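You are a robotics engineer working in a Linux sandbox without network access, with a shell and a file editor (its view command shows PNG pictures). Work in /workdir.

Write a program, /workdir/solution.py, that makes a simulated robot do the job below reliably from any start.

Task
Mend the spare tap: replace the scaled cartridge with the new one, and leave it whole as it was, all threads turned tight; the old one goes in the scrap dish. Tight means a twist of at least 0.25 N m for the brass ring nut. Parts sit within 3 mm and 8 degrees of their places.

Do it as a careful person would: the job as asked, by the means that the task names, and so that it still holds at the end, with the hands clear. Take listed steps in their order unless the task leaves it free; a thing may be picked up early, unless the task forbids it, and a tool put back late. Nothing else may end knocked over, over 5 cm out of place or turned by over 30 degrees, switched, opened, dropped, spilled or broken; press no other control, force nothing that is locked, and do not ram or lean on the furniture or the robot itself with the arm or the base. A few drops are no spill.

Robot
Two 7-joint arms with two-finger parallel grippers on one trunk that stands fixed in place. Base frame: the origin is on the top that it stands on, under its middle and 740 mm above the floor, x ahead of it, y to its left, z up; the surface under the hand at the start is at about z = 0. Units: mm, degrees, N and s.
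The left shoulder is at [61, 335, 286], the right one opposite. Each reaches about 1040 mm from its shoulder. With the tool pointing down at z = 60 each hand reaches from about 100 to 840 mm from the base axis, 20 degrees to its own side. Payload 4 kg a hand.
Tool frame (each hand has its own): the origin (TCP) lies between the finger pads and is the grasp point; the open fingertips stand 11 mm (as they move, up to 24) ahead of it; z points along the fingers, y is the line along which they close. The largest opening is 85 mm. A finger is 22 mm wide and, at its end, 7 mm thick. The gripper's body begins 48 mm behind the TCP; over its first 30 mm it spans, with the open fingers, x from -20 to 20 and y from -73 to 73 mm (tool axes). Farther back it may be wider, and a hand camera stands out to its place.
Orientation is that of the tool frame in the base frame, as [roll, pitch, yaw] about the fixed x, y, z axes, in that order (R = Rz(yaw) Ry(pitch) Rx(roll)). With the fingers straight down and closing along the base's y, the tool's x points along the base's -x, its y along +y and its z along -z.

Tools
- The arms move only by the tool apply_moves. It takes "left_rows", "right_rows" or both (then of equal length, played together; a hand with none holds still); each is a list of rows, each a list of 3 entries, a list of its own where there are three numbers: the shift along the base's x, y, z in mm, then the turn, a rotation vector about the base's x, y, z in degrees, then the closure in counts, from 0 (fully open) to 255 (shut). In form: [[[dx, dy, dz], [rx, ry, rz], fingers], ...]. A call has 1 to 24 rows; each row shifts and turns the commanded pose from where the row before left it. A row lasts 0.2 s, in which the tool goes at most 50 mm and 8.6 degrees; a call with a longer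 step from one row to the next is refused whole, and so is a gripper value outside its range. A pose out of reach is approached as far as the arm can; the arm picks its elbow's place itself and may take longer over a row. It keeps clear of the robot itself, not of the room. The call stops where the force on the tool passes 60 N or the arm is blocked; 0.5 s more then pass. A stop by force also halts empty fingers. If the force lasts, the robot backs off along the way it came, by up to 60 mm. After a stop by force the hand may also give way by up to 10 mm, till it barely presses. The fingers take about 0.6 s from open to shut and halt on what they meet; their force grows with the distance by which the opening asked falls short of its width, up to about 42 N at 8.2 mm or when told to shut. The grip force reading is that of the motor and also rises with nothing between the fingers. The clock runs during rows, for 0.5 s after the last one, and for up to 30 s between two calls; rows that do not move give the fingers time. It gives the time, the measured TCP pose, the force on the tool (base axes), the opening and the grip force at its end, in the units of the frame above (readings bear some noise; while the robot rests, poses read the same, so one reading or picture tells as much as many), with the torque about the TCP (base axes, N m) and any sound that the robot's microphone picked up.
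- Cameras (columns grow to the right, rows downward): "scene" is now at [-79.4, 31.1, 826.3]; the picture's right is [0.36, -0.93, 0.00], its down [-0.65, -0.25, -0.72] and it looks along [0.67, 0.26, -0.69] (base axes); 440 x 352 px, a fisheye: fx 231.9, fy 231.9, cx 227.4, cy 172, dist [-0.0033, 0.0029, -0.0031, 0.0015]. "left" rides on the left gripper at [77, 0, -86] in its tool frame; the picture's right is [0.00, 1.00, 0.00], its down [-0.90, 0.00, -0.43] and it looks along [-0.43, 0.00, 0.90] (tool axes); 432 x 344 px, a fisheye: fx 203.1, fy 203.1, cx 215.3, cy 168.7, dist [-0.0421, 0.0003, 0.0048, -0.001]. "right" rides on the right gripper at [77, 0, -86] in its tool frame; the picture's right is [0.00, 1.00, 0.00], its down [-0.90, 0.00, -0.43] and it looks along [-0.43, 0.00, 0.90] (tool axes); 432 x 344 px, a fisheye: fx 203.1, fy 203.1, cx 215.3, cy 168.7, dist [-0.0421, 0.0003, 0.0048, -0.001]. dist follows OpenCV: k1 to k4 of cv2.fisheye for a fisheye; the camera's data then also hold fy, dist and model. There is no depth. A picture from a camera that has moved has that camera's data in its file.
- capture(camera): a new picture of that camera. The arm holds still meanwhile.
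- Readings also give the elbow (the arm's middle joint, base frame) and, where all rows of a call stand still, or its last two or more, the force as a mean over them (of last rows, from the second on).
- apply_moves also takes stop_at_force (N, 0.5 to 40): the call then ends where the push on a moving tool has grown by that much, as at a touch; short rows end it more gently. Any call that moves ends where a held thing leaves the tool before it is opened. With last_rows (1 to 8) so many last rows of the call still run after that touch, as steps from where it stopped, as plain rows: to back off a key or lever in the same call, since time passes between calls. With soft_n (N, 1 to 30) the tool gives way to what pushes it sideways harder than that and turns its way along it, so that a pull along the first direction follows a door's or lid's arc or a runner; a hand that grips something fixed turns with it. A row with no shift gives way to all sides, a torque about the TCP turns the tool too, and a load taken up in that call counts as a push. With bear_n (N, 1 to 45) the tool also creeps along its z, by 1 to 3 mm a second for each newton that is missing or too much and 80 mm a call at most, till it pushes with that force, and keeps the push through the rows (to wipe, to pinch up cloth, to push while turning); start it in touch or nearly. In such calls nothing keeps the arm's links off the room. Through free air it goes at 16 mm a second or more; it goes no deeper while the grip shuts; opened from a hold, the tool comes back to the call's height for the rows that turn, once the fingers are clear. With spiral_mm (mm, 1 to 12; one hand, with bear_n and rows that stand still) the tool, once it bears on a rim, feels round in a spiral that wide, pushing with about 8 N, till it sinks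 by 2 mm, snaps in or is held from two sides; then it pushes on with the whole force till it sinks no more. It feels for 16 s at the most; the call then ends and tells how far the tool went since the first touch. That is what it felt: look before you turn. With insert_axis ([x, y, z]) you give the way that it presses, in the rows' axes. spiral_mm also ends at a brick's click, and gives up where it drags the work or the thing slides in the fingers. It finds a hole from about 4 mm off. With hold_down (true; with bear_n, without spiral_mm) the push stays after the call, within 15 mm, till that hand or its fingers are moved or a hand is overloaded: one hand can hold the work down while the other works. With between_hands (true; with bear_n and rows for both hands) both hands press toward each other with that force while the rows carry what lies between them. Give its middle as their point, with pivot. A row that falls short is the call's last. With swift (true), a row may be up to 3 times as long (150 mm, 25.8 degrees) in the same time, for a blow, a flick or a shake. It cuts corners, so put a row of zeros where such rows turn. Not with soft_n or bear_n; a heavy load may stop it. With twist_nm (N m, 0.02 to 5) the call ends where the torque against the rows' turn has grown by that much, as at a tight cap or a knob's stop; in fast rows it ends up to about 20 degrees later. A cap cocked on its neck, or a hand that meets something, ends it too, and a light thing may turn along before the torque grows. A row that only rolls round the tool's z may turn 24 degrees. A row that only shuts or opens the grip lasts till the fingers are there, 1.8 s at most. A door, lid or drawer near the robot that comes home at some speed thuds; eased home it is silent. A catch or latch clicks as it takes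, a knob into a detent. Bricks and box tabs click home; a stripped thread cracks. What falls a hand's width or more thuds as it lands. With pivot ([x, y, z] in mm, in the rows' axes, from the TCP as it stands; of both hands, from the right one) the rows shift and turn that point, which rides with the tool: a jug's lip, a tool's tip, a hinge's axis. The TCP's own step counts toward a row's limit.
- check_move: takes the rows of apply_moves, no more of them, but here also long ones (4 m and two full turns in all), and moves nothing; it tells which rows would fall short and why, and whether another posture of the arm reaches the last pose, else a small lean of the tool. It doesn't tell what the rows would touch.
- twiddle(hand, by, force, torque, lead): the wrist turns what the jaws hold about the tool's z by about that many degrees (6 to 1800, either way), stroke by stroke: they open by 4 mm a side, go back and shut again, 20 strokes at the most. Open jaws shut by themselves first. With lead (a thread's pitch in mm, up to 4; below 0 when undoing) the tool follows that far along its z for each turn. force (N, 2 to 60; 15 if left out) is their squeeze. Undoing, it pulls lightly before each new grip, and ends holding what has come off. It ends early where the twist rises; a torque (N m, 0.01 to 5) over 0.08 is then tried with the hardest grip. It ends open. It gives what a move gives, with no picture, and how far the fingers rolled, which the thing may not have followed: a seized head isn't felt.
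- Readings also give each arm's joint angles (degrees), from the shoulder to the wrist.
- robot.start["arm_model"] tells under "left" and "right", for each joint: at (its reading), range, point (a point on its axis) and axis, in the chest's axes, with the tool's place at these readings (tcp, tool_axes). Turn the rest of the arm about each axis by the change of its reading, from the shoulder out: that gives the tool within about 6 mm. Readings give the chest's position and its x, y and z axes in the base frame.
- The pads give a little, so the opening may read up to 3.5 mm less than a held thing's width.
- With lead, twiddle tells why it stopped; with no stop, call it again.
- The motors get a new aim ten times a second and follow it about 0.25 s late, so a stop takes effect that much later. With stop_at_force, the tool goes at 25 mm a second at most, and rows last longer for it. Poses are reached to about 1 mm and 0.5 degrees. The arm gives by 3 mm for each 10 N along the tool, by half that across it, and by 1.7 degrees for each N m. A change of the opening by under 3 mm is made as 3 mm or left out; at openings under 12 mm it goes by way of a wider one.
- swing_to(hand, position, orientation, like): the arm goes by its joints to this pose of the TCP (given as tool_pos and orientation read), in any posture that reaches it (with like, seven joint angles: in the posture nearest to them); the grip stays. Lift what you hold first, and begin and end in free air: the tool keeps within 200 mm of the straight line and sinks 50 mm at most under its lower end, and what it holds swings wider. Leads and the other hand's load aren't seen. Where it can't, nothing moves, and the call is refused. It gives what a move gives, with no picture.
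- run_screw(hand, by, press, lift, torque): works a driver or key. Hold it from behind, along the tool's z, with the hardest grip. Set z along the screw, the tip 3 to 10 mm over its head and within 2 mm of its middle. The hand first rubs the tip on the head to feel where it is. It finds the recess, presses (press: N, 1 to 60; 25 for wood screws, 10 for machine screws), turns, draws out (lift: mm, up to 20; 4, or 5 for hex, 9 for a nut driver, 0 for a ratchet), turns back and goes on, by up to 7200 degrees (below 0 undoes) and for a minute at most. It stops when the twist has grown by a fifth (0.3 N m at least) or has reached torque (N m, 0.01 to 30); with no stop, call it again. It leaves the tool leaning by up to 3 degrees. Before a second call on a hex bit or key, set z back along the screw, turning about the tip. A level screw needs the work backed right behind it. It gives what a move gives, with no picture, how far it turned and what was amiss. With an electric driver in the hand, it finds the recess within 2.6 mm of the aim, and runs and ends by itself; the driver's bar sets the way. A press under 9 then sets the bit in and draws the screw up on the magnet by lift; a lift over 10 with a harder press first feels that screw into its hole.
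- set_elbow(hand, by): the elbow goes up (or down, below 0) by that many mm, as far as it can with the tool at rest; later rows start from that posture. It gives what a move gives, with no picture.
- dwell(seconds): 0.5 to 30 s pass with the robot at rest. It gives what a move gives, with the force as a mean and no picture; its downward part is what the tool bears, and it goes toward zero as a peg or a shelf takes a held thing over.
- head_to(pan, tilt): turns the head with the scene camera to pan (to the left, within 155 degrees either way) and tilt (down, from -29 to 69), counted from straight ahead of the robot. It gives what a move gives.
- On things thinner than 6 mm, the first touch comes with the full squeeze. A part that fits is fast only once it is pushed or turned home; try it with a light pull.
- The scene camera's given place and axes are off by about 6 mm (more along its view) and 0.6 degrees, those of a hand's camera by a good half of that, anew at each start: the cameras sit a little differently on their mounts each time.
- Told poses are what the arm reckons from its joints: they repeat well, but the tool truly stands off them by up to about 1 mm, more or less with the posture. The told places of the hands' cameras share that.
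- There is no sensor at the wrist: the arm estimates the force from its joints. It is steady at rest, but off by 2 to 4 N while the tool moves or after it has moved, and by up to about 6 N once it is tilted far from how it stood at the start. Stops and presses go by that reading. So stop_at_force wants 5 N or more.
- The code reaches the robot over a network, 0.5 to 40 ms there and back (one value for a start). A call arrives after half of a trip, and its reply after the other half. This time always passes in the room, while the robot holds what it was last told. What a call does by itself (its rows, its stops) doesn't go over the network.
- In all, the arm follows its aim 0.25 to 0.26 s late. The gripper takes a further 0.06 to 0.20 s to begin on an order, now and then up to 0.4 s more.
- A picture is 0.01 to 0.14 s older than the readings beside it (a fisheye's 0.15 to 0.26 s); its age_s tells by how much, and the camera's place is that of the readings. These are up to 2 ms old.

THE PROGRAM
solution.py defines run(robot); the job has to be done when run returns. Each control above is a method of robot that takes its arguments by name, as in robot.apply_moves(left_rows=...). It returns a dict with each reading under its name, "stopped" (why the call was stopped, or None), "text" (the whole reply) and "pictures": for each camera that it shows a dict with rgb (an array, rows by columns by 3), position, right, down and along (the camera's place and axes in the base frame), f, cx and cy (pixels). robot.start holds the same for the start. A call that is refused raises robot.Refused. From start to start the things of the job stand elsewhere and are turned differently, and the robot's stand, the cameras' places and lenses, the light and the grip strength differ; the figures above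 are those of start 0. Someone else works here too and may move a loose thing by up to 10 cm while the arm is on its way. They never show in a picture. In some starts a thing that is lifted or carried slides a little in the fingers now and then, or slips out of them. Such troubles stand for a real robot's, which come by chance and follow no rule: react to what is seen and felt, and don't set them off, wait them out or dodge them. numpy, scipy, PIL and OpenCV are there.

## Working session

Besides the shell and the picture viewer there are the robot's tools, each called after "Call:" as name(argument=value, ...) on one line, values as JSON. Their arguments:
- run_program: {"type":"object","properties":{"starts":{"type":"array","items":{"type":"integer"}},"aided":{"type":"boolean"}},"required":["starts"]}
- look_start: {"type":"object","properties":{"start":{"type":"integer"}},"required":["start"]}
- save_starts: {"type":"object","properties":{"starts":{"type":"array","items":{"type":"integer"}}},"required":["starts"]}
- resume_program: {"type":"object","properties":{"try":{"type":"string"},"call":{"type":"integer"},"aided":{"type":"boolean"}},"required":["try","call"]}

Start 0 reads:
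clock: 0.0
left_tool_pos: [346.7, 145.4, 393.8]
left_orientation: [-180.0, 0.1, 180.0]
left_contact_force: [0.0, 0.0, 0.0]
left_ft_torque: [0.0, 0.0, 0.0]
left_grip_width: 85.1
left_grip_force: 0.0
left_joint angles: [11.0, 4.6, -23.8, 86.2, 1.9, 89.6, 145.3]
left_elbow: [91.9, 330.0, 704.9]
right_tool_pos: [358.7, -113.5, 452.8]
right_orientation: [180.0, 0.0, 180.0]
right_contact_force: [0.0, 0.0, 0.0]
right_ft_torque: [0.0, 0.0, 0.0]
right_grip_width: 85.1
right_grip_force: 0.0
right_joint angles: [33.9, 8.3, -2.4, 70.6, 0.4, 101.0, 143.9]
right_elbow: [113.0, -301.2, 702.0]
chest position: [0.2, -0.1, 285.8]
chest axes: [[1.0, 0.0, 0.0], [0.0, 1.0, 0.0], [0.0, 0.0, 1.0]]
head pan, tilt: [21.1, 43.9]
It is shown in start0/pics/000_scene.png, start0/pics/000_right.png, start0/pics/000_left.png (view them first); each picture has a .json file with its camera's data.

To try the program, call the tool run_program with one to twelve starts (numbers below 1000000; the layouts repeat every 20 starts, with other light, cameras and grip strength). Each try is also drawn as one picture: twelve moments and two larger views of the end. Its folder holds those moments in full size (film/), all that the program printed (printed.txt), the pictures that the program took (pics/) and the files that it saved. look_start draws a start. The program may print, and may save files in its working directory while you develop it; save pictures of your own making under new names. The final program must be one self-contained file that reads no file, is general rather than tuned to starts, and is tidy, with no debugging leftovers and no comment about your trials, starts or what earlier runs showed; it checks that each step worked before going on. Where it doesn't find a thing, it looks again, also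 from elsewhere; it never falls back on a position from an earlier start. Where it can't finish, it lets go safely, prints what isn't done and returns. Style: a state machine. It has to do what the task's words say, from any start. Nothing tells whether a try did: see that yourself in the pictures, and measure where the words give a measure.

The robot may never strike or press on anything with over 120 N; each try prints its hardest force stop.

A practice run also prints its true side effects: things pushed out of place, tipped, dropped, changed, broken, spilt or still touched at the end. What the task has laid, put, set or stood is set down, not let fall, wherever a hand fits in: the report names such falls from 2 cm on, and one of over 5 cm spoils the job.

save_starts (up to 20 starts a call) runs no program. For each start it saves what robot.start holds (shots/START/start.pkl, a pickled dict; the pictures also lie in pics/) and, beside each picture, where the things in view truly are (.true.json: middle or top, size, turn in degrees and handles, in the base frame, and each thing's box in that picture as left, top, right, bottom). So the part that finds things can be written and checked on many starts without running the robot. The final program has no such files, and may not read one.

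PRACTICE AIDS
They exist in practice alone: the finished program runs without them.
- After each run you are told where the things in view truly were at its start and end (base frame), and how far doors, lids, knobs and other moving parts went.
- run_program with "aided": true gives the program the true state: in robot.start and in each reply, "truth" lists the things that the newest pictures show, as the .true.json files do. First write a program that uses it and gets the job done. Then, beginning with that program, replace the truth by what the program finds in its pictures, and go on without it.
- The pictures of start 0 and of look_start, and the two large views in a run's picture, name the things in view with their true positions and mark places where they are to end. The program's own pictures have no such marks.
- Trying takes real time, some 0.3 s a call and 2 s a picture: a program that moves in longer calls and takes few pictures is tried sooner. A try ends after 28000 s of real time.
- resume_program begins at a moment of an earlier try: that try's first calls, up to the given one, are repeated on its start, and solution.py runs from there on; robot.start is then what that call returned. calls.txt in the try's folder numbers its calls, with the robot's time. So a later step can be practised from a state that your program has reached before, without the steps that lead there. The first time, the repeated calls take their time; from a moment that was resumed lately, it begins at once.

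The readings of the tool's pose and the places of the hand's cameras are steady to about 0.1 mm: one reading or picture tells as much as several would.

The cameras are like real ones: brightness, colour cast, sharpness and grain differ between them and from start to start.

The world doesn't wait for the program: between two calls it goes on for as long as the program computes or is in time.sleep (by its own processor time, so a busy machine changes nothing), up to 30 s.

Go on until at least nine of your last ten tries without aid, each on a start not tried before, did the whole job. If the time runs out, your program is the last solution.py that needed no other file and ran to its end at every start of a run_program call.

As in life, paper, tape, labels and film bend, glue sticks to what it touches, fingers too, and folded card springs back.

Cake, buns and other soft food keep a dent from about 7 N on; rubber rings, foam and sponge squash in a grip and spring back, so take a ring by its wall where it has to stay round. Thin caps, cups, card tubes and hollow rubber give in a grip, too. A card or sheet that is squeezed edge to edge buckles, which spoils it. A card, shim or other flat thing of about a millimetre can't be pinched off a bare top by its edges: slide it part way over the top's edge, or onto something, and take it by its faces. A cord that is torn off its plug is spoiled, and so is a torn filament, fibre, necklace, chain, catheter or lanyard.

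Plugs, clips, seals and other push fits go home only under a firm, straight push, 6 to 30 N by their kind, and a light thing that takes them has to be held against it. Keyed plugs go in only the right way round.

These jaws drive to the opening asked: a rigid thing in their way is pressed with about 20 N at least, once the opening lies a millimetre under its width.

```bash
cd /workdir; ls -laR . | head -50; cat start0/pics/*.json; python3 --version; nproc; free -g
```

```text
.:
total 16
drwxr-xr-x  4 agent agent 4096 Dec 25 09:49 .
drwxr-xr-x 22 root  root  4096 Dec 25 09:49 ..
drwxr-xr-x  2 agent agent 4096 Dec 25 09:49 pics
drwxr-xr-x  3 agent agent 4096 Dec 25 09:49 start0

./pics:
total 8
drwxr-xr-x 2 agent agent 4096 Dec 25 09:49 .
drwxr-xr-x 4 agent agent 4096 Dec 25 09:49 ..

./start0:
total 12
drwxr-xr-x 3 agent agent 4096 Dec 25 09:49 .
drwxr-xr-x 4 agent agent 4096 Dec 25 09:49 ..
drwxr-xr-x 2 agent agent 4096 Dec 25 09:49 pics

./start0/pics:
total 676
drwxr-xr-x 2 agent agent   4096 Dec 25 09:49 .
drwxr-xr-x 3 agent agent   4096 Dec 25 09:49 ..
-rw-r--r-- 1 agent agent    268 Jan  1  1970 000_left.json
-rw-r--r-- 1 agent agent 232800 Jan  1  1970 000_left.png
-rw-r--r-- 1 agent agent    269 Jan  1  1970 000_right.json
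-rw-r--r-- 1 agent agent 213643 Jan  1  1970 000_right.png
-rw-r--r-- 1 agent agent    268 Jan  1  1970 000_scene.json
-rw-r--r-- 1 agent agent 220004 Jan  1  1970 000_scene.png
{"position": [269.8, 143.9, 479.2], "right": [0.0012, 1.0, 0.0015], "down": [0.9023, -0.0017, 0.4311], "along": [0.4311, 0.0008, -0.9023], "f": 203.1, "cx": 215.3, "cy": 168.7, "fy": 203.1, "dist": [-0.0421, 0.0003, 0.0048, -0.001], "model": "fisheye", "age_s": 0.236}{"position": [282.5, -113.8, 538.0], "right": [0.0007, 1.0, 0.0015], "down": [0.9024, -0.0012, 0.4309], "along": [0.4309, 0.0009, -0.9024], "f": 203.1, "cx": 215.3, "cy": 168.7, "fy": 203.1, "dist": [-0.0421, 0.0003, 0.0048, -0.001], "model": "fisheye", "age_s": 0.191}{"position": [-79.4, 31.1, 826.3], "right": [0.36, -0.933, 0.0], "down": [-0.6471, -0.2497, -0.7204], "along": [0.6721, 0.2593, -0.6936], "f": 231.9, "cx": 227.4, "cy": 172.0, "fy": 231.9, "dist": [-0.0033, 0.0029, -0.0031, 0.0015], "model": "fisheye", "age_s": 0.193}Python 3.13.15
2
               total        used        free      shared  buff/cache   available
Mem:               3           0           3           0           0           3
Swap:              0           0           0
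```

View /workdir/start0/pics/000_scene.png

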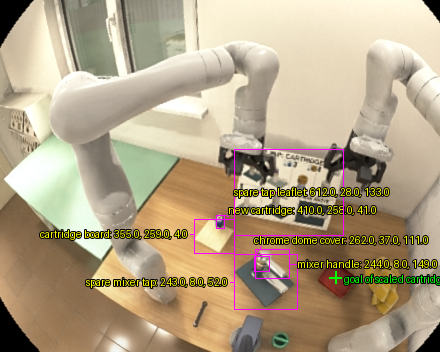

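View /workdir/start0/pics/000_right.png

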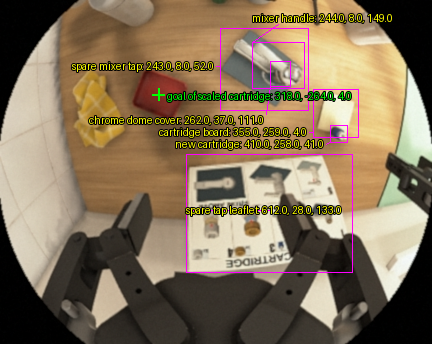

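View /workdir/start0/pics/000_left.png

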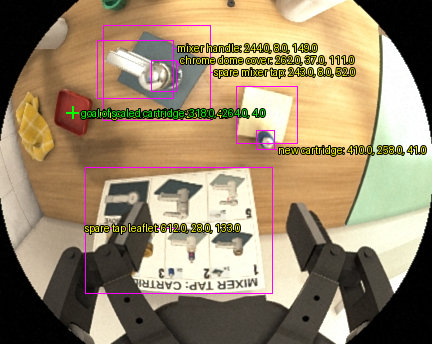

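Call:
save_starts(starts=[0,1,2,3,4,5,6,7,8,9,10,11,12,13,14,15,16,17,18,19])

```text
shots/0: start.pkl, pics/000_scene.true.json, pics/000_right.true.json, pics/000_left.true.json
shots/1: start.pkl, pics/000_scene.true.json, pics/000_right.true.json, pics/000_left.true.json
shots/2: start.pkl, pics/000_scene.true.json, pics/000_right.true.json, pics/000_left.true.json
shots/3: start.pkl, pics/000_scene.true.json, pics/000_right.true.json, pics/000_left.true.json
shots/4: start.pkl, pics/000_scene.true.json, pics/000_right.true.json, pics/000_left.true.json
shots/5: start.pkl, pics/000_scene.true.json, pics/000_right.true.json, pics/000_left.true.json
shots/6: start.pkl, pics/000_scene.true.json, pics/000_right.true.json, pics/000_left.true.json
shots/7: start.pkl, pics/000_scene.true.json, pics/000_right.true.json, pics/000_left.true.json
shots/8: start.pkl, pics/000_scene.true.json, pics/000_right.true.json, pics/000_left.true.json
shots/9: start.pkl, pics/000_scene.true.json, pics/000_right.true.json, pics/000_left.true.json
shots/10: start.pkl, pics/000_scene.true.json, pics/000_right.true.json, pics/000_left.true.json
shots/11: start.pkl, pics/000_scene.true.json, pics/000_right.true.json, pics/000_left.true.json
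shots/12: start.pkl, pics/000_scene.true.json, pics/000_right.true.json, pics/000_left.true.json
shots/13: start.pkl, pics/000_scene.true.json, pics/000_right.true.json, pics/000_left.true.json
shots/14: start.pkl, pics/000_scene.true.json, pics/000_right.true.json, pics/000_left.true.json
shots/15: start.pkl, pics/000_scene.true.json, pics/000_right.true.json, pics/000_left.true.json
shots/16: start.pkl, pics/000_scene.true.json, pics/000_right.true.json, pics/000_left.true.json
shots/17: start.pkl, pics/000_scene.true.json, pics/000_right.true.json, pics/000_left.true.json
shots/18: start.pkl, pics/000_scene.true.json, pics/000_right.true.json, pics/000_left.true.json
shots/19: start.pkl, pics/000_scene.true.json, pics/000_right.true.json, pics/000_left.true.json
```

```bash
cd /workdir; ls -R shots/0; cat shots/0/pics/*.true.json; python3 -c "
import pickle
s=pickle.load(open('shots/0/start.pkl','rb'))
for k,v in s.items():
    if k=='pictures':
        for c,p in v.items(): print(c,{a:(b.shape if a=='rgb' else b) for a,b in p.items()})
    else: print(k,v)
"
```

```text
shots/0:
pics
start.pkl

shots/0/pics:
000_left.json
000_left.png
000_left.true.json
000_right.json
000_right.png
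000_right.true.json
000_scene.json
000_scene.png
000_scene.true.json
{"time_s": 0.0, "things": [{"name": "spare mixer tap", "centre": [243.0, 8.0, 52.0], "size": [190.0, 140.0, 104.0], "yaw": -122.0, "tilt": 0, "foot_top_z": [0.0, 104.0], "box": [103, 25, 210, 120]}, {"name": "new cartridge", "centre": [410.0, 258.0, 41.0], "size": [35.0, 35.0, 66.0], "yaw": -110.0, "tilt": 0, "foot_top_z": [8.0, 74.0], "box": [256, 130, 274, 149]}, {"name": "chrome dome cover", "centre": [262.0, 37.0, 111.0], "size": [52.0, 52.0, 38.0], "yaw": -122.0, "tilt": 0, "foot_top_z": [92.0, 130.0], "box": [151, 60, 176, 91]}, {"name": "mixer handle", "centre": [244.0, 8.0, 149.0], "size": [117.0, 48.0, 36.0], "yaw": -122.0, "tilt": 0, "foot_top_z": [131.0, 167.0], "box": [97, 40, 173, 98]}, {"name": "scrap dish", "top": [318.0, -264.0, 4.0], "size": [124.0, 104.0], "yaw": -115.0}, {"name": "cartridge board", "centre": [355.0, 259.0, 4.0], "size": [120.0, 120.0, 8.0], "yaw": -99.0, "tilt": 0, "foot_top_z": [0.0, 8.0], "box": [236, 86, 297, 143]}, {"name": "spare tap leaflet", "centre": [612.0, 28.0, 133.0], "size": [420.0, 193.0, 265.0], "yaw": -84.0, "tilt": 0, "foot_top_z": [0.0, 265.0], "box": [85, 167, 272, 293]}]}{"time_s": 0.0, "things": [{"name": "spare mixer tap", "centre": [243.0, 8.0, 52.0], "size": [190.0, 140.0, 104.0], "yaw": -122.0, "tilt": 0, "foot_top_z": [0.0, 104.0], "box": [220, 28, 308, 110]}, {"name": "new cartridge", "centre": [410.0, 258.0, 41.0], "size": [35.0, 35.0, 66.0], "yaw": -110.0, "tilt": 0, "foot_top_z": [8.0, 74.0], "box": [330, 125, 347, 142]}, {"name": "chrome dome cover", "centre": [262.0, 37.0, 111.0], "size": [52.0, 52.0, 38.0], "yaw": -122.0, "tilt": 0, "foot_top_z": [92.0, 130.0], "box": [270, 61, 290, 86]}, {"name": "mixer handle", "centre": [244.0, 8.0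, 149.0], "size": [117.0, 48.0, 36.0], "yaw": -122.0, "tilt": 0, "foot_top_z": [131.0, 167.0], "box": [252, 42, 304, 88]}, {"name": "scrap dish", "top": [318.0, -264.0, 4.0], "size": [124.0, 104.0], "yaw": -115.0}, {"name": "cartridge board", "centre": [355.0, 259.0, 4.0], "size": [120.0, 120.0, 8.0], "yaw": -99.0, "tilt": 0, "foot_top_z": [0.0, 8.0], "box": [313, 89, 358, 137]}, {"name": "spare tap leaflet", "centre": [612.0, 28.0, 133.0], "size": [420.0, 193.0, 265.0], "yaw": -84.0, "tilt": 0, "foot_top_z": [0.0, 265.0], "box": [186, 154, 352, 272]}]}{"time_s": 0.0, "things": [{"name": "spare mixer tap", "centre": [243.0, 8.0, 52.0], "size": [190.0, 140.0, 104.0], "yaw": -122.0, "tilt": 0, "foot_top_z": [0.0, 104.0], "box": [234, 254, 297, 309]}, {"name": "new cartridge", "centre": [410.0, 258.0, 41.0], "size": [35.0, 35.0, 66.0], "yaw": -110.0, "tilt": 0, "foot_top_z": [8.0, 74.0], "box": [216, 215, 224, 228]}, {"name": "chrome dome cover", "centre": [262.0, 37.0, 111.0], "size": [52.0, 52.0, 38.0], "yaw": -122.0, "tilt": 0, "foot_top_z": [92.0, 130.0], "box": [254, 256, 269, 271]}, {"name": "mixer handle", "centre": [244.0, 8.0, 149.0], "size": [117.0, 48.0, 36.0], "yaw": -122.0, "tilt": 0, "foot_top_z": [131.0, 167.0], "box": [255, 249, 289, 278]}, {"name": "scrap dish", "top": [318.0, -264.0, 4.0], "size": [124.0, 104.0], "yaw": -115.0}, {"name": "cartridge board", "centre": [355.0, 259.0, 4.0], "size": [120.0, 120.0, 8.0], "yaw": -99.0, "tilt": 0, "foot_top_z": [0.0, 8.0], "box": [194, 219, 234, 253]}, {"name": "spare tap leaflet", "centre": [612.0, 28.0, 133.0], "size": [420.0, 193.0, 265.0], "yaw": -84.0, "tilt": 0, "foot_top_z": [0.0, 265.0], "box": [234, 149, 343, 235]}]}stopped None
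text clock: 0.0
left_tool_pos: [346.7, 145.4, 393.8]
left_orientation: [-180.0, 0.1, 180.0]
left_contact_force: [0.0, 0.0, 0.0]
left_ft_torque: [0.0, 0.0, 0.0]
left_grip_width: 85.1
left_grip_force: 0.0
left_joint angles: [11.0, 4.6, -23.8, 86.2, 1.9, 89.6, 145.3]
left_elbow: [91.9, 330.0, 704.9]
right_tool_pos: [358.7, -113.5, 452.8]
right_orientation: [180.0, 0.0, 180.0]
right_contact_force: [0.0, 0.0, 0.0]
right_ft_torque: [0.0, 0.0, 0.0]
right_grip_width: 85.1
right_grip_force: 0.0
right_joint angles: [33.9, 8.3, -2.4, 70.6, 0.4, 101.0, 143.9]
right_elbow: [113.0, -301.2, 702.0]
chest position: [0.2, -0.1, 285.8]
chest axes: [[1.0, 0.0, 0.0], [0.0, 1.0, 0.0], [0.0, 0.0, 1.0]]
head pan, tilt: [21.1, 43.9]
clock 0.0
left_tool_pos [346.7, 145.4, 393.8]
left_orientation [-180.0, 0.1, 180.0]
left_contact_force [0.0, 0.0, 0.0]
left_ft_torque [0.0, 0.0, 0.0]
left_grip_width 85.1
left_grip_force 0.0
left_joint angles [11.0, 4.6, -23.8, 86.2, 1.9, 89.6, 145.3]
left_elbow [91.9, 330.0, 704.9]
right_tool_pos [358.7, -113.5, 452.8]
right_orientation [180.0, 0.0, 180.0]
right_contact_force [0.0, 0.0, 0.0]
right_ft_torque [0.0, 0.0, 0.0]
right_grip_width 85.1
right_grip_force 0.0
right_joint angles [33.9, 8.3, -2.4, 70.6, 0.4, 101.0, 143.9]
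right_elbow [113.0, -301.2, 702.0]
chest position [0.2, -0.1, 285.8]
chest axes [[1.0, 0.0, 0.0], [0.0, 1.0, 0.0], [0.0, 0.0, 1.0]]
head pan, tilt [21.1, 43.9]
scene {'position': array([-79.4,  31.1, 826.3]), 'right': array([ 0.36 , -0.933,  0.   ]), 'down': array([-0.6471, -0.2497, -0.7204]), 'along': array([ 0.6721,  0.2593, -0.6936]), 'f': 231.9, 'cx': 227.4, 'cy': 172.0, 'fy': 231.9, 'dist': array([-0.0033,  0.0029, -0.0031,  0.0015]), 'model': 'fisheye', 'age_s': 0.193, 'rgb': (352, 440, 3)}
right {'position': array([ 282.5, -113.8,  538. ]), 'right': array([7.0e-04, 1.0e+00, 1.5e-03]), 'down': array([ 0.9024, -0.0012,  0.4309]), 'along': array([ 4.309e-01,  9.000e-04, -9.024e-01]), 'f': 203.1, 'cx': 215.3, 'cy': 168.7, 'fy': 203.1, 'dist': array([-0.0421,  0.0003,  0.0048, -0.001 ]), 'model': 'fisheye', 'age_s': 0.191, 'rgb': (344, 432, 3)}
left {'position': array([269.8, 143.9, 479.2]), 'right': array([0.0012, 1.    , 0.0015]), 'down': array([ 0.9023, -0.0017,  0.4311]), 'along': array([ 4.311e-01,  8.000e-04, -9.023e-01]), 'f': 203.1, 'cx': 215.3, 'cy': 168.7, 'fy': 203.1, 'dist': array([-0.0421,  0.0003,  0.0048, -0.001 ]), 'model': 'fisheye', 'age_s': 0.236, 'rgb': (344, 432, 3)}
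arm_model {'left': {'at': [11.01, 4.63, -23.79, 86.18, 1.92, 89.55, 145.27], 'range': [[-175.0, 175.0], [-126.0, 126.0], [-175.0, 175.0], [2.0, 145.0], [-175.0, 175.0], [-117.0, 117.0], [-175.0, 175.0]], 'point': [[60.0, 330.0, -128.3], [61.0, 335.3, 0.0], [78.9, 338.3, 209.7], [92.0, 329.8, 419.6], [259.6, 205.8, 418.3], [346.5, 145.3, 417.5], [346.6, 145.2, 250.1]], 'axis': [[0.0, 0.0, -1.0], [0.1911, 0.9816, 0.0], [0.0793, -0.0154, 0.9967], [0.5695, 0.8214, -0.0326], [0.8217, -0.5699, -0.0073], [0.57, 0.8217, 0.0009], [0.0009, 0.0004, -1.0]], 'slides': [False, False, False, False, False, False, False], 'tcp': [346.7, 145.2, 108.0], 'tool_axes': [[-1.0, 0.0004, -0.0009], [0.0004, 1.0, 0.0004], [0.0009, 0.0004, -1.0]]}, 'right': {'at': [33.87, 8.33, -2.36, 70.65, 0.36, 101.01, 143.88], 'range': [[-175.0, 175.0], [-126.0, 126.0], [-175.0, 175.0], [2.0, 145.0], [-175.0, 175.0], [-117.0, 117.0], [-175.0, 175.0]], 'point': [[60.0, -330.0, -128.3], [63.0, -334.5, 0.0], [91.9, -322.8, 208.2], [113.4, -300.6, 416.4], [274.9, -174.9, 456.3], [358.7, -113.4, 476.6], [358.7, -113.3, 309.1]], 'axis': [[0.0, 0.0, 1.0], [-0.5573, 0.8303, 0.0], [-0.1203, -0.0807, -0.9894], [-0.5906, 0.8069, 0.006], [-0.7927, -0.5788, -0.1913], [-0.5896, 0.8077, -0.0002], [-0.0005, 0.0, 1.0]], 'slides': [False, False, False, False, False, False, False], 'tcp': [358.8, -113.3, 167.1], 'tool_axes': [[-1.0, -0.0002, -0.0005], [-0.0002, 1.0, 0.0001], [0.0005, 0.0, -1.0]]}}
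```

```bash
cd /workdir; python3 -c "
import json,pickle
for s in range(20):
    d={}
    for c in ['scene','left','right']:
        for t in json.load(open(f'shots/{s}/pics/000_{c}.true.json'))['things']:
            d[t['name']]=t
    st=pickle.load(open(f'shots/{s}/start.pkl','rb'))
    print('--',s, st['left_tool_pos'], st['right_tool_pos'], st['head pan, tilt'], st['chest position'])
    for n,t in d.items(): print('   ',n,t.get('centre',t.get('top')),t['size'],t['yaw'])
"
python3 -c "
from PIL import Image
for c in ['scene','left','right']:
  for h in range(2):
    ims=[Image.open(f'/workdir/shots/{s}/pics/000_{c}.png') for s in range(h*12,min(20,h*12+12))]
    w,hh=ims[0].size
    M=Image.new('RGB',(w*4,hh*3))
    for i,im in enumerate(ims): M.paste(im,((i%4)*w,(i//4)*hh))
    M.save(f'/workdir/pics/m_{c}{h}.png')
"
```

```text
-- 0 [346.7, 145.4, 393.8] [358.7, -113.5, 452.8] [21.1, 43.9] [0.2, -0.1, 285.8]
    spare mixer tap [243.0, 8.0, 52.0] [190.0, 140.0, 104.0] -122.0
    new cartridge [410.0, 258.0, 41.0] [35.0, 35.0, 66.0] -110.0
    chrome dome cover [262.0, 37.0, 111.0] [52.0, 52.0, 38.0] -122.0
    mixer handle [244.0, 8.0, 149.0] [117.0, 48.0, 36.0] -122.0
    scrap dish [318.0, -264.0, 4.0] [124.0, 104.0] -115.0
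    cartridge board [355.0, 259.0, 4.0] [120.0, 120.0, 8.0] -99.0
    spare tap leaflet [612.0, 28.0, 133.0] [420.0, 193.0, 265.0] -84.0
-- 1 [456.9, 47.3, 362.7] [373.2, -269.0, 354.8] [-43.1, 67.4] [-0.1, -0.0, 285.9]
    spare mixer tap [279.0, -74.0, 52.0] [190.0, 140.0, 104.0] -59.0
    new cartridge [307.0, 182.0, 41.0] [35.0, 35.0, 66.0] -118.0
    chrome dome cover [261.0, -44.0, 111.0] [52.0, 52.0, 38.0] -59.0
    mixer handle [279.0, -74.0, 149.0] [117.0, 48.0, 36.0] -59.0
    scrap dish [292.0, -314.0, 13.0] [130.0, 110.0, 25.0] -117.0
    spare tap leaflet [575.0, -144.0, 133.0] [420.0, 193.0, 265.0] -94.0
    cartridge board [330.0, 160.0, 4.0] [120.0, 120.0, 8.0] -64.0
-- 2 [330.5, 179.7, 416.8] [364.1, -95.7, 365.8] [-0.3, 59.0] [0.1, 0.0, 285.9]
    spare mixer tap [291.0, 27.0, 52.0] [190.0, 140.0, 104.0] -116.0
    new cartridge [267.0, 287.0, 41.0] [35.0, 35.0, 66.0] 57.0
    chrome dome cover [306.0, 58.0, 111.0] [52.0, 52.0, 38.0] -116.0
    mixer handle [291.0, 27.0, 149.0] [117.0, 48.0, 36.0] -116.0
    scrap dish [300.0, -264.0, 13.0] [130.0, 110.0, 25.0] -80.0
    spare tap leaflet [531.0, 58.0, 133.0] [420.0, 193.0, 265.0] -90.0
    cartridge board [201.0, 271.0, 4.0] [120.0, 120.0, 8.0] -108.0
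-- 3 [326.5, 187.5, 452.4] [363.5, -98.6, 383.7] [5.0, 46.7] [-0.0, -0.1, 285.9]
    spare mixer tap [212.0, 24.0, 52.0] [190.0, 140.0, 104.0] -42.0
    new cartridge [256.0, 199.0, 41.0] [35.0, 35.0, 66.0] 129.0
    chrome dome cover [186.0, 48.0, 111.0] [52.0, 52.0, 38.0] -42.0
    mixer handle [212.0, 25.0, 149.0] [117.0, 48.0, 36.0] -42.0
    scrap dish [313.0, -220.0, 13.0] [130.0, 110.0, 25.0] -94.0
    spare tap leaflet [523.0, -42.0, 133.0] [420.0, 193.0, 265.0] -87.0
-- 4 [397.4, 231.5, 390.7] [358.3, -115.0, 367.0] [8.2, 60.7] [0.2, 0.2, 285.8]
    spare mixer tap [249.0, 45.0, 52.0] [190.0, 140.0, 104.0] -119.0
    new cartridge [401.0, 278.0, 41.0] [35.0, 35.0, 66.0] -140.0
    chrome dome cover [266.0, 75.0, 111.0] [52.0, 52.0, 38.0] -119.0
    mixer handle [249.0, 45.0, 149.0] [117.0, 48.0, 36.0] -119.0
    scrap dish [388.0, -219.0, 13.0] [130.0, 110.0, 25.0] -87.0
    cartridge board [371.0, 271.0, 4.0] [120.0, 120.0, 8.0] -99.0
    spare tap leaflet [640.0, -57.0, 133.0] [420.0, 193.0, 265.0] -87.0
-- 5 [330.8, 179.2, 421.8] [346.5, -146.4, 430.7] [-29.9, 68.8] [0.0, 0.2, 285.4]
    spare mixer tap [430.0, -9.0, 52.0] [190.0, 140.0, 104.0] -101.0
    new cartridge [328.0, 231.0, 41.0] [35.0, 35.0, 66.0] -155.0
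    chrome dome cover [437.0, 25.0, 111.0] [52.0, 52.0, 38.0] -101.0
    mixer handle [430.0, -8.0, 149.0] [117.0, 48.0, 36.0] -101.0
    scrap dish [377.0, -261.0, 13.0] [130.0, 110.0, 25.0] -115.0
    cartridge board [375.0, 193.0, 4.0] [120.0, 120.0, 8.0] -102.0
-- 6 [428.0, 168.2, 351.5] [320.9, -195.8, 386.0] [-33.7, 68.8] [0.2, 0.1, 285.7]
    spare mixer tap [393.0, -23.0, 52.0] [190.0, 140.0, 104.0] -127.0
    new cartridge [463.0, 235.0, 41.0] [35.0, 35.0, 66.0] 105.0
    chrome dome cover [414.0, 5.0, 111.0] [52.0, 52.0, 38.0] -127.0
    mixer handle [393.0, -22.0, 149.0] [117.0, 48.0, 36.0] -127.0
    scrap dish [339.0, -325.0, 13.0] [130.0, 110.0, 25.0] -117.0
    cartridge board [400.0, 215.0, 4.0] [120.0, 120.0, 8.0] -121.0
    spare tap leaflet [629.0, -50.0, 133.0] [420.0, 193.0, 265.0] -91.0
-- 7 [421.9, 182.5, 360.3] [337.9, -165.1, 422.0] [-13.1, 67.5] [0.2, 0.1, 285.6]
    spare mixer tap [188.0, -14.0, 52.0] [190.0, 140.0, 104.0] -132.0
    new cartridge [308.0, 241.0, 41.0] [35.0, 35.0, 66.0] 139.0
    chrome dome cover [212.0, 12.0, 111.0] [52.0, 52.0, 38.0] -132.0
    mixer handle [189.0, -14.0, 149.0] [117.0, 48.0, 36.0] -132.0
    scrap dish [299.0, -288.0, 13.0] [130.0, 110.0, 25.0] -67.0
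    cartridge board [320.0, 197.0, 4.0] [120.0, 120.0, 8.0] -75.0
    spare tap leaflet [564.0, -93.0, 133.0] [420.0, 193.0, 265.0] -82.0
-- 8 [353.3, 129.5, 451.0] [429.4, -164.6, 343.0] [0.4, 60.5] [-0.1, 0.0, 285.8]
    spare mixer tap [351.0, -3.0, 52.0] [190.0, 140.0, 104.0] -117.0
    new cartridge [278.0, 265.0, 41.0] [35.0, 35.0, 66.0] -152.0
    chrome dome cover [366.0, 29.0, 111.0] [52.0, 52.0, 38.0] -117.0
    mixer handle [351.0, -2.0, 149.0] [117.0, 48.0, 36.0] -117.0
    scrap dish [363.0, -252.0, 13.0] [130.0, 110.0, 25.0] -53.0
    spare tap leaflet [591.0, -60.0, 133.0] [420.0, 193.0, 265.0] -92.0
-- 9 [351.2, 135.2, 452.1] [355.7, -121.9, 441.5] [2.0, 58.8] [-0.2, 0.1, 285.8]
    spare mixer tap [401.0, -9.0, 52.0] [190.0, 140.0, 104.0] -61.0
    new cartridge [418.0, 193.0, 41.0] [35.0, 35.0, 66.0] -103.0
    chrome dome cover [384.0, 21.0, 111.0] [52.0, 52.0, 38.0] -61.0
    mixer handle [401.0, -9.0, 149.0] [117.0, 48.0, 36.0] -61.0
    scrap dish [354.0, -232.0, 13.0] [130.0, 110.0, 25.0] -72.0
-- 10 [406.0, 215.9, 359.2] [350.9, -133.9, 409.6] [18.7, 42.6] [-0.2, 0.1, 285.9]
    spare mixer tap [288.0, 24.0, 52.0] [190.0, 140.0, 104.0] -106.0
    new cartridge [405.0, 217.0, 41.0] [35.0, 35.0, 66.0] 113.0
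    chrome dome cover [298.0, 57.0, 111.0] [52.0, 52.0, 38.0] -106.0
    mixer handle [288.0, 24.0, 149.0] [117.0, 48.0, 36.0] -106.0
    scrap dish [344.0, -238.0, 13.0] [130.0, 110.0, 25.0] -86.0
    cartridge board [362.0, 251.0, 4.0] [120.0, 120.0, 8.0] -110.0
    spare tap leaflet [612.0, 40.0, 133.0] [420.0, 193.0, 265.0] -98.0
-- 11 [337.6, 166.7, 403.0] [426.9, -170.6, 364.2] [-31.2, 67.3] [-0.1, 0.0, 285.9]
    spare mixer tap [271.0, 34.0, 52.0] [190.0, 140.0, 104.0] -57.0
    new cartridge [481.0, 168.0, 17.0] [35.0, 35.0, 66.0] 62.0
    chrome dome cover [252.0, 63.0, 111.0] [52.0, 52.0, 38.0] -57.0
    mixer handle [271.0, 34.0, 149.0] [117.0, 48.0, 36.0] -57.0
    scrap dish [330.0, -275.0, 13.0] [130.0, 110.0, 25.0] -84.0
    spare tap leaflet [614.0, 16.0, 133.0] [420.0, 193.0, 265.0] -91.0
    cartridge board [401.0, 263.0, 4.0] [120.0, 120.0, 8.0] -114.0
-- 12 [333.3, 174.4, 423.8] [422.8, -180.3, 345.2] [0.8, 58.3] [0.1, -0.1, 285.8]
    spare mixer tap [355.0, -12.0, 52.0] [190.0, 140.0, 104.0] -46.0
    new cartridge [305.0, 198.0, 41.0] [35.0, 35.0, 66.0] 48.0
    chrome dome cover [330.0, 13.0, 111.0] [52.0, 52.0, 38.0] -46.0
    mixer handle [354.0, -12.0, 149.0] [117.0, 48.0, 36.0] -46.0
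    scrap dish [284.0, -234.0, 13.0] [130.0, 110.0, 25.0] -125.0
    spare tap leaflet [599.0, -41.0, 133.0] [420.0, 193.0, 265.0] -90.0
    cartridge board [350.0, 228.0, 4.0] [120.0, 120.0, 8.0] -58.0
-- 13 [418.2, 190.8, 352.5] [420.0, -185.7, 347.9] [-14.3, 49.8] [-0.1, 0.0, 285.6]
    spare mixer tap [281.0, -19.0, 52.0] [190.0, 140.0, 104.0] -133.0
    new cartridge [210.0, 259.0, 41.0] [35.0, 35.0, 66.0] 58.0
    chrome dome cover [305.0, 6.0, 111.0] [52.0, 52.0, 38.0] -133.0
    mixer handle [281.0, -19.0, 149.0] [117.0, 48.0, 36.0] -133.0
    scrap dish [269.0, -252.0, 13.0] [130.0, 110.0, 25.0] -60.0
    spare tap leaflet [527.0, 52.0, 133.0] [420.0, 193.0, 265.0] -93.0
    cartridge board [239.0, 222.0, 4.0] [120.0, 120.0, 8.0] -70.0
-- 14 [331.3, 178.2, 434.4] [446.5, -110.3, 322.6] [21.5, 51.8] [0.0, -0.0, 285.7]
    spare mixer tap [293.0, 24.0, 52.0] [190.0, 140.0, 104.0] -40.0
    new cartridge [252.0, 250.0, 41.0] [35.0, 35.0, 66.0] -112.0
    chrome dome cover [267.0, 46.0, 111.0] [52.0, 52.0, 38.0] -40.0
    mixer handle [293.0, 24.0, 149.0] [117.0, 48.0, 36.0] -40.0
    scrap dish [286.0, -271.0, 13.0] [130.0, 110.0, 25.0] -83.0
    spare tap leaflet [530.0, -6.0, 133.0] [420.0, 193.0, 265.0] -92.0
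    cartridge board [276.0, 260.0, 4.0] [120.0, 120.0, 8.0] -90.0
-- 15 [330.9, 178.4, 414.3] [362.7, -101.1, 418.6] [31.1, 68.8] [0.0, 0.0, 285.8]
    spare mixer tap [213.0, 18.0, 52.0] [190.0, 140.0, 104.0] -125.0
    new cartridge [253.0, 209.0, 41.0] [35.0, 35.0, 66.0] -136.0
    chrome dome cover [233.0, 46.0, 111.0] [52.0, 52.0, 38.0] -125.0
    mixer handle [213.0, 18.0, 149.0] [117.0, 48.0, 36.0] -125.0
    scrap dish [361.0, -231.0, 13.0] [130.0, 110.0, 25.0] -108.0
    spare tap leaflet [578.0, -27.0, 133.0] [420.0, 193.0, 265.0] -95.0
    cartridge board [283.0, 259.0, 4.0] [120.0, 120.0, 8.0] -68.0
-- 16 [420.2, 185.8, 347.9] [365.8, -87.3, 387.2] [11.6, 54.7] [0.1, 0.0, 285.6]
    spare mixer tap [275.0, 36.0, 52.0] [190.0, 140.0, 104.0] -152.0
    new cartridge [417.0, 232.0, 41.0] [35.0, 35.0, 66.0] 115.0
    chrome dome cover [306.0, 52.0, 111.0] [52.0, 52.0, 38.0] -152.0
    mixer handle [276.0, 36.0, 149.0] [117.0, 48.0, 36.0] -152.0
    scrap dish [412.0, -253.0, 13.0] [130.0, 110.0, 25.0] -84.0
    cartridge board [385.0, 259.0, 4.0] [120.0, 120.0, 8.0] -88.0
    spare tap leaflet [621.0, -44.0, 133.0] [420.0, 193.0, 265.0] -85.0
-- 17 [541.7, 44.6, 356.9] [356.0, -290.1, 382.4] [7.2, 58.9] [-0.2, 0.1, 285.9]
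    spare mixer tap [391.0, -108.0, 52.0] [190.0, 140.0, 104.0] -71.0
    new cartridge [356.0, 189.0, 41.0] [35.0, 35.0, 66.0] -159.0
    chrome dome cover [380.0, -76.0, 111.0] [52.0, 52.0, 38.0] -71.0
    mixer handle [391.0, -108.0, 149.0] [117.0, 48.0, 36.0] -71.0
    scrap dish [345.0, -324.0, 13.0] [130.0, 110.0, 25.0] -86.0
    spare tap leaflet [617.0, -119.0, 133.0] [420.0, 193.0, 265.0] -95.0
    cartridge board [338.0, 133.0, 4.0] [120.0, 120.0, 8.0] -71.0
-- 18 [433.9, 327.3, 357.3] [454.8, -69.8, 405.5] [-18.3, 49.3] [-0.0, 0.0, 285.9]
    spare mixer tap [230.0, 44.0, 52.0] [190.0, 140.0, 104.0] -90.0
    new cartridge [323.0, 254.0, 41.0] [35.0, 35.0, 66.0] 90.0
    chrome dome cover [230.0, 79.0, 111.0] [52.0, 52.0, 38.0] -90.0
    mixer handle [230.0, 44.0, 149.0] [117.0, 48.0, 36.0] -90.0
    scrap dish [362.0, -189.0, 13.0] [130.0, 110.0, 25.0] -109.0
    spare tap leaflet [570.0, -68.0, 133.0] [420.0, 193.0, 265.0] -86.0
    cartridge board [281.0, 251.0, 4.0] [120.0, 120.0, 8.0] -77.0
-- 19 [351.8, 132.8, 374.7] [415.8, -195.6, 368.1] [-25.0, 68.8] [-0.0, -0.2, 285.8]
    spare mixer tap [394.0, -9.0, 52.0] [190.0, 140.0, 104.0] -91.0
    new cartridge [367.0, 237.0, 41.0] [35.0, 35.0, 66.0] -178.0
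    chrome dome cover [395.0, 26.0, 111.0] [52.0, 52.0, 38.0] -91.0
    mixer handle [394.0, -8.0, 149.0] [117.0, 48.0, 36.0] -91.0
    scrap dish [356.0, -202.0, 13.0] [130.0, 110.0, 25.0] -112.0
    spare tap leaflet [616.0, -63.0, 133.0] [420.0, 193.0, 265.0] -85.0
    cartridge board [400.0, 207.0, 4.0] [120.0, 120.0, 8.0] -106.0
```

View /workdir/pics/m_left0.png

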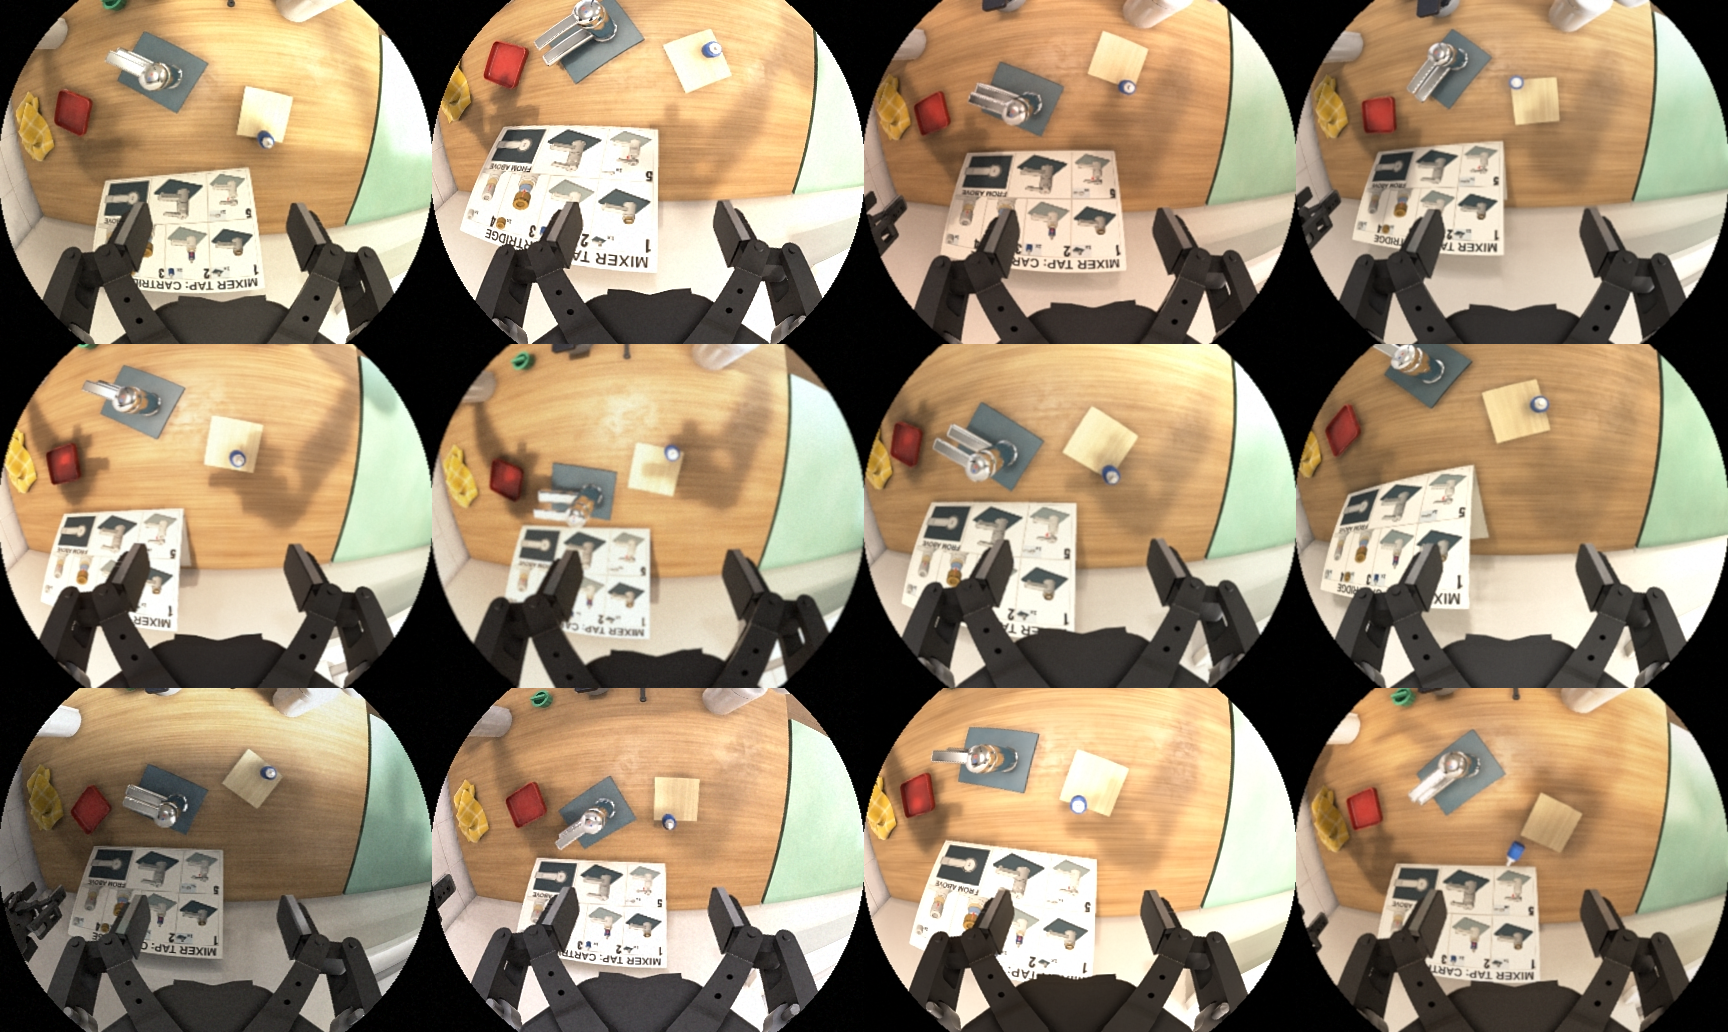

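View /workdir/pics/m_scene0.png

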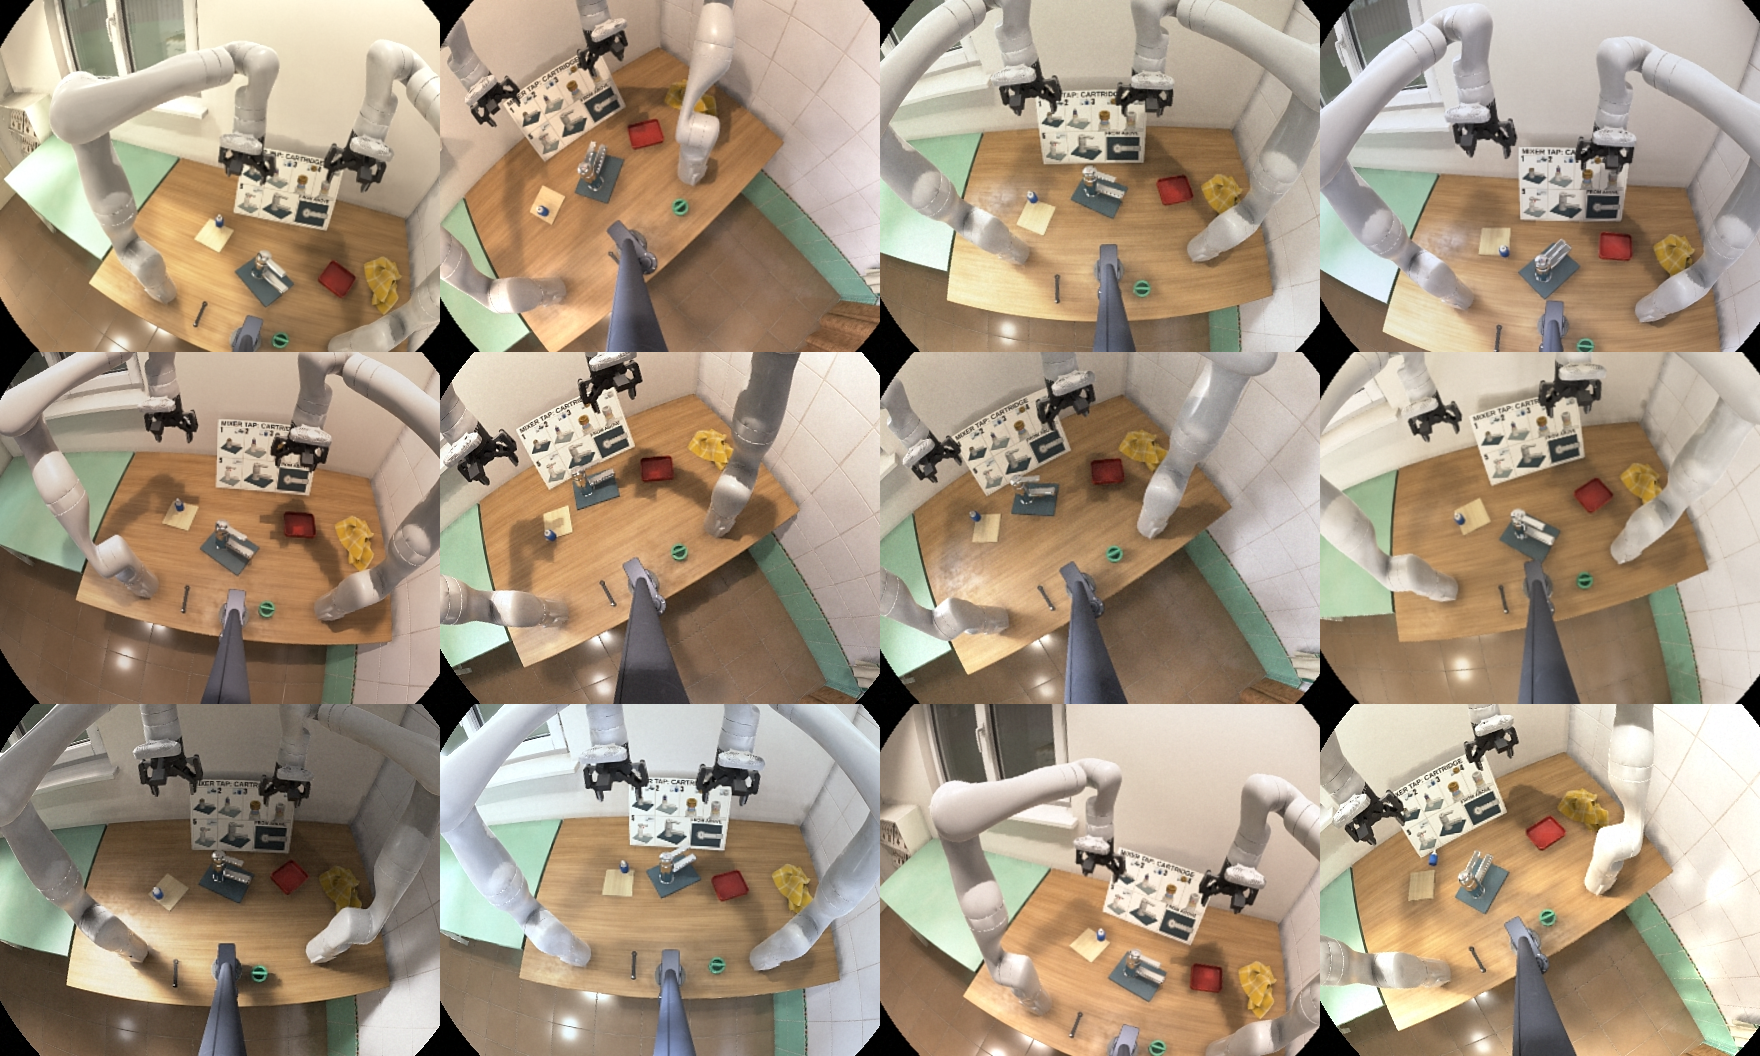

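```bash
mkdir -p /workdir/dev; cd /workdir; cat > dev/base.py <<'EOF'
import numpy as np, cv2, pickle, json
from scipy.spatial.transform import Rotation as Rot
def R_of(o): return Rot.from_euler('xyz',o,degrees=True).as_matrix()
def Rz(a): return Rot.from_euler('z',a,degrees=True).as_matrix()
def Ry(a): return Rot.from_euler('y',a,degrees=True).as_matrix()
def Rx(a): return Rot.from_euler('x',a,degrees=True).as_matrix()
DOWN=np.diag([-1.,1,-1])
CAMP=np.array([77.,0,-86]); CAMA=np.array([-0.431,0,0.9023])
class B:
    def __init__(s,robot):
        s.r=robot; s.last=robot.start; s.g={'left':0,'right':0}; s.n=0
    def pose(s,h): return np.array(s.last[h+'_tool_pos'],float),R_of(s.last[h+'_orientation'])
    def show(s,h,tag=''):
        l=s.last
        print(tag,h,'t',l['clock'],'p',l[h+'_tool_pos'],'o',l[h+'_orientation'],'F',l[h+'_contact_force'],'T',l[h+'_ft_torque'],'w',l[h+'_grip_width'],'gf',l[h+'_grip_force'],'j7',l[h+'_joint angles'][6],'stop',l['stopped'])
    def rows(s,h,rows,**k):
        s.last=s.r.apply_moves(**{h+'_rows':rows},**k); s.g[h]=rows[-1][2]; return s.last
    def goto(s,h,p,R=None,step=40,g=None,**k):
        p0,R0=s.pose(h)
        if R is None: R=R0
        if g is None: g=s.g[h]
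        d=np.array(p,float)-p0; rv=Rot.from_matrix(R@R0.T).as_rotvec(degrees=True)
        n=int(max(1,np.ceil(np.linalg.norm(d)/step),np.ceil(np.linalg.norm(rv)/8)))
        row=[(d/n).tolist(),(rv/n).tolist(),int(g)]
        while n>0:
            m=min(n,24); n-=m
            s.rows(h,[row]*m,**k)
            if s.last['stopped']: break
        return s.last
    def grip(s,h,g): return s.rows(h,[[[0,0,0],[0,0,0],int(g)]])
    def snap(s,c,name=None):
        r=s.r.capture(camera=c); p=r['pictures'][c]
        s.n+=1
        pickle.dump(dict(pic=p,truth=r.get('truth'),read={k:v for k,v in r.items() if k not in('pictures','truth')}),open(f'snap_{s.n:02d}_{name or c}.pkl','wb'))
        return p
    def lookat(s,h,target,R,dist):
        cam=np.array(target,float)-R@CAMA*dist
        return s.goto(h,cam-R@CAMP,R)
def truth(reply):
    t=reply.get('truth'); out={}
    if isinstance(t,dict):
        t=t.get('things',t)
    if isinstance(t,dict):
        for v in t.values():
            for x in (v['things'] if isinstance(v,dict) else v): out[x['name']]=x
    else:
        for x in t: out[x['name']]=x
    return out
EOF
cat > dev/e1.py <<'EOF'
def run(robot):
    b=B(robot)
    print(robot.start['truth'])
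    T=truth(robot.start)
    L=np.array(T['spare tap leaflet']['centre']); ly=T['spare tap leaflet']['yaw']+90
    b.goto('right',[300,-380,450])
    R=Rz(ly)@Ry(-25)@DOWN
    for dy,dz,dist in [(0,0,300),(140,50,190),(0,50,190),(-130,50,190),(-130,-40,200),(0,-40,200),(140,-40,200)]:
        tg=L+Rz(ly)@np.array([-30+dz*0.5,dy,dz])
        b.lookat('left',tg,R,dist); b.show('left'); b.snap('left','leaf')
    print(b.last['text']); print(b.last.keys())
    b.goto('left',[300,100,350],DOWN)
    C=np.array(T['new cartridge']['centre'])
    b.lookat('left',C+[0,0,30],Ry(25)@DOWN,170); b.snap('left','cart');b.show('left')
    b.lookat('left',C+[0,0,10],DOWN,170); b.snap('left','cart');b.show('left')
    b.lookat('left',C+[0,0,10],Ry(-25)@DOWN,170); b.snap('left','cart');b.show('left')
    b.goto('left',[300,100,350],DOWN)
    C=np.array(T['chrome dome cover']['centre'])
    b.lookat('left',C+[0,0,50],Ry(25)@DOWN,170); b.snap('left','tap');b.show('left')
    b.lookat('left',C+[0,0,50],DOWN,170); b.snap('left','tap');b.show('left')
    b.lookat('left',C+[0,0,20],Rz(-60)@Ry(-20)@DOWN,190); b.snap('left','tap');b.show('left')
    b.lookat('left',C+[0,0,0],Rz(-60)@Ry(-45)@DOWN,190); b.snap('left','tap');b.show('left')
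EOF
cat dev/base.py dev/e1.py > solution.py
```

```text
(no output)
```

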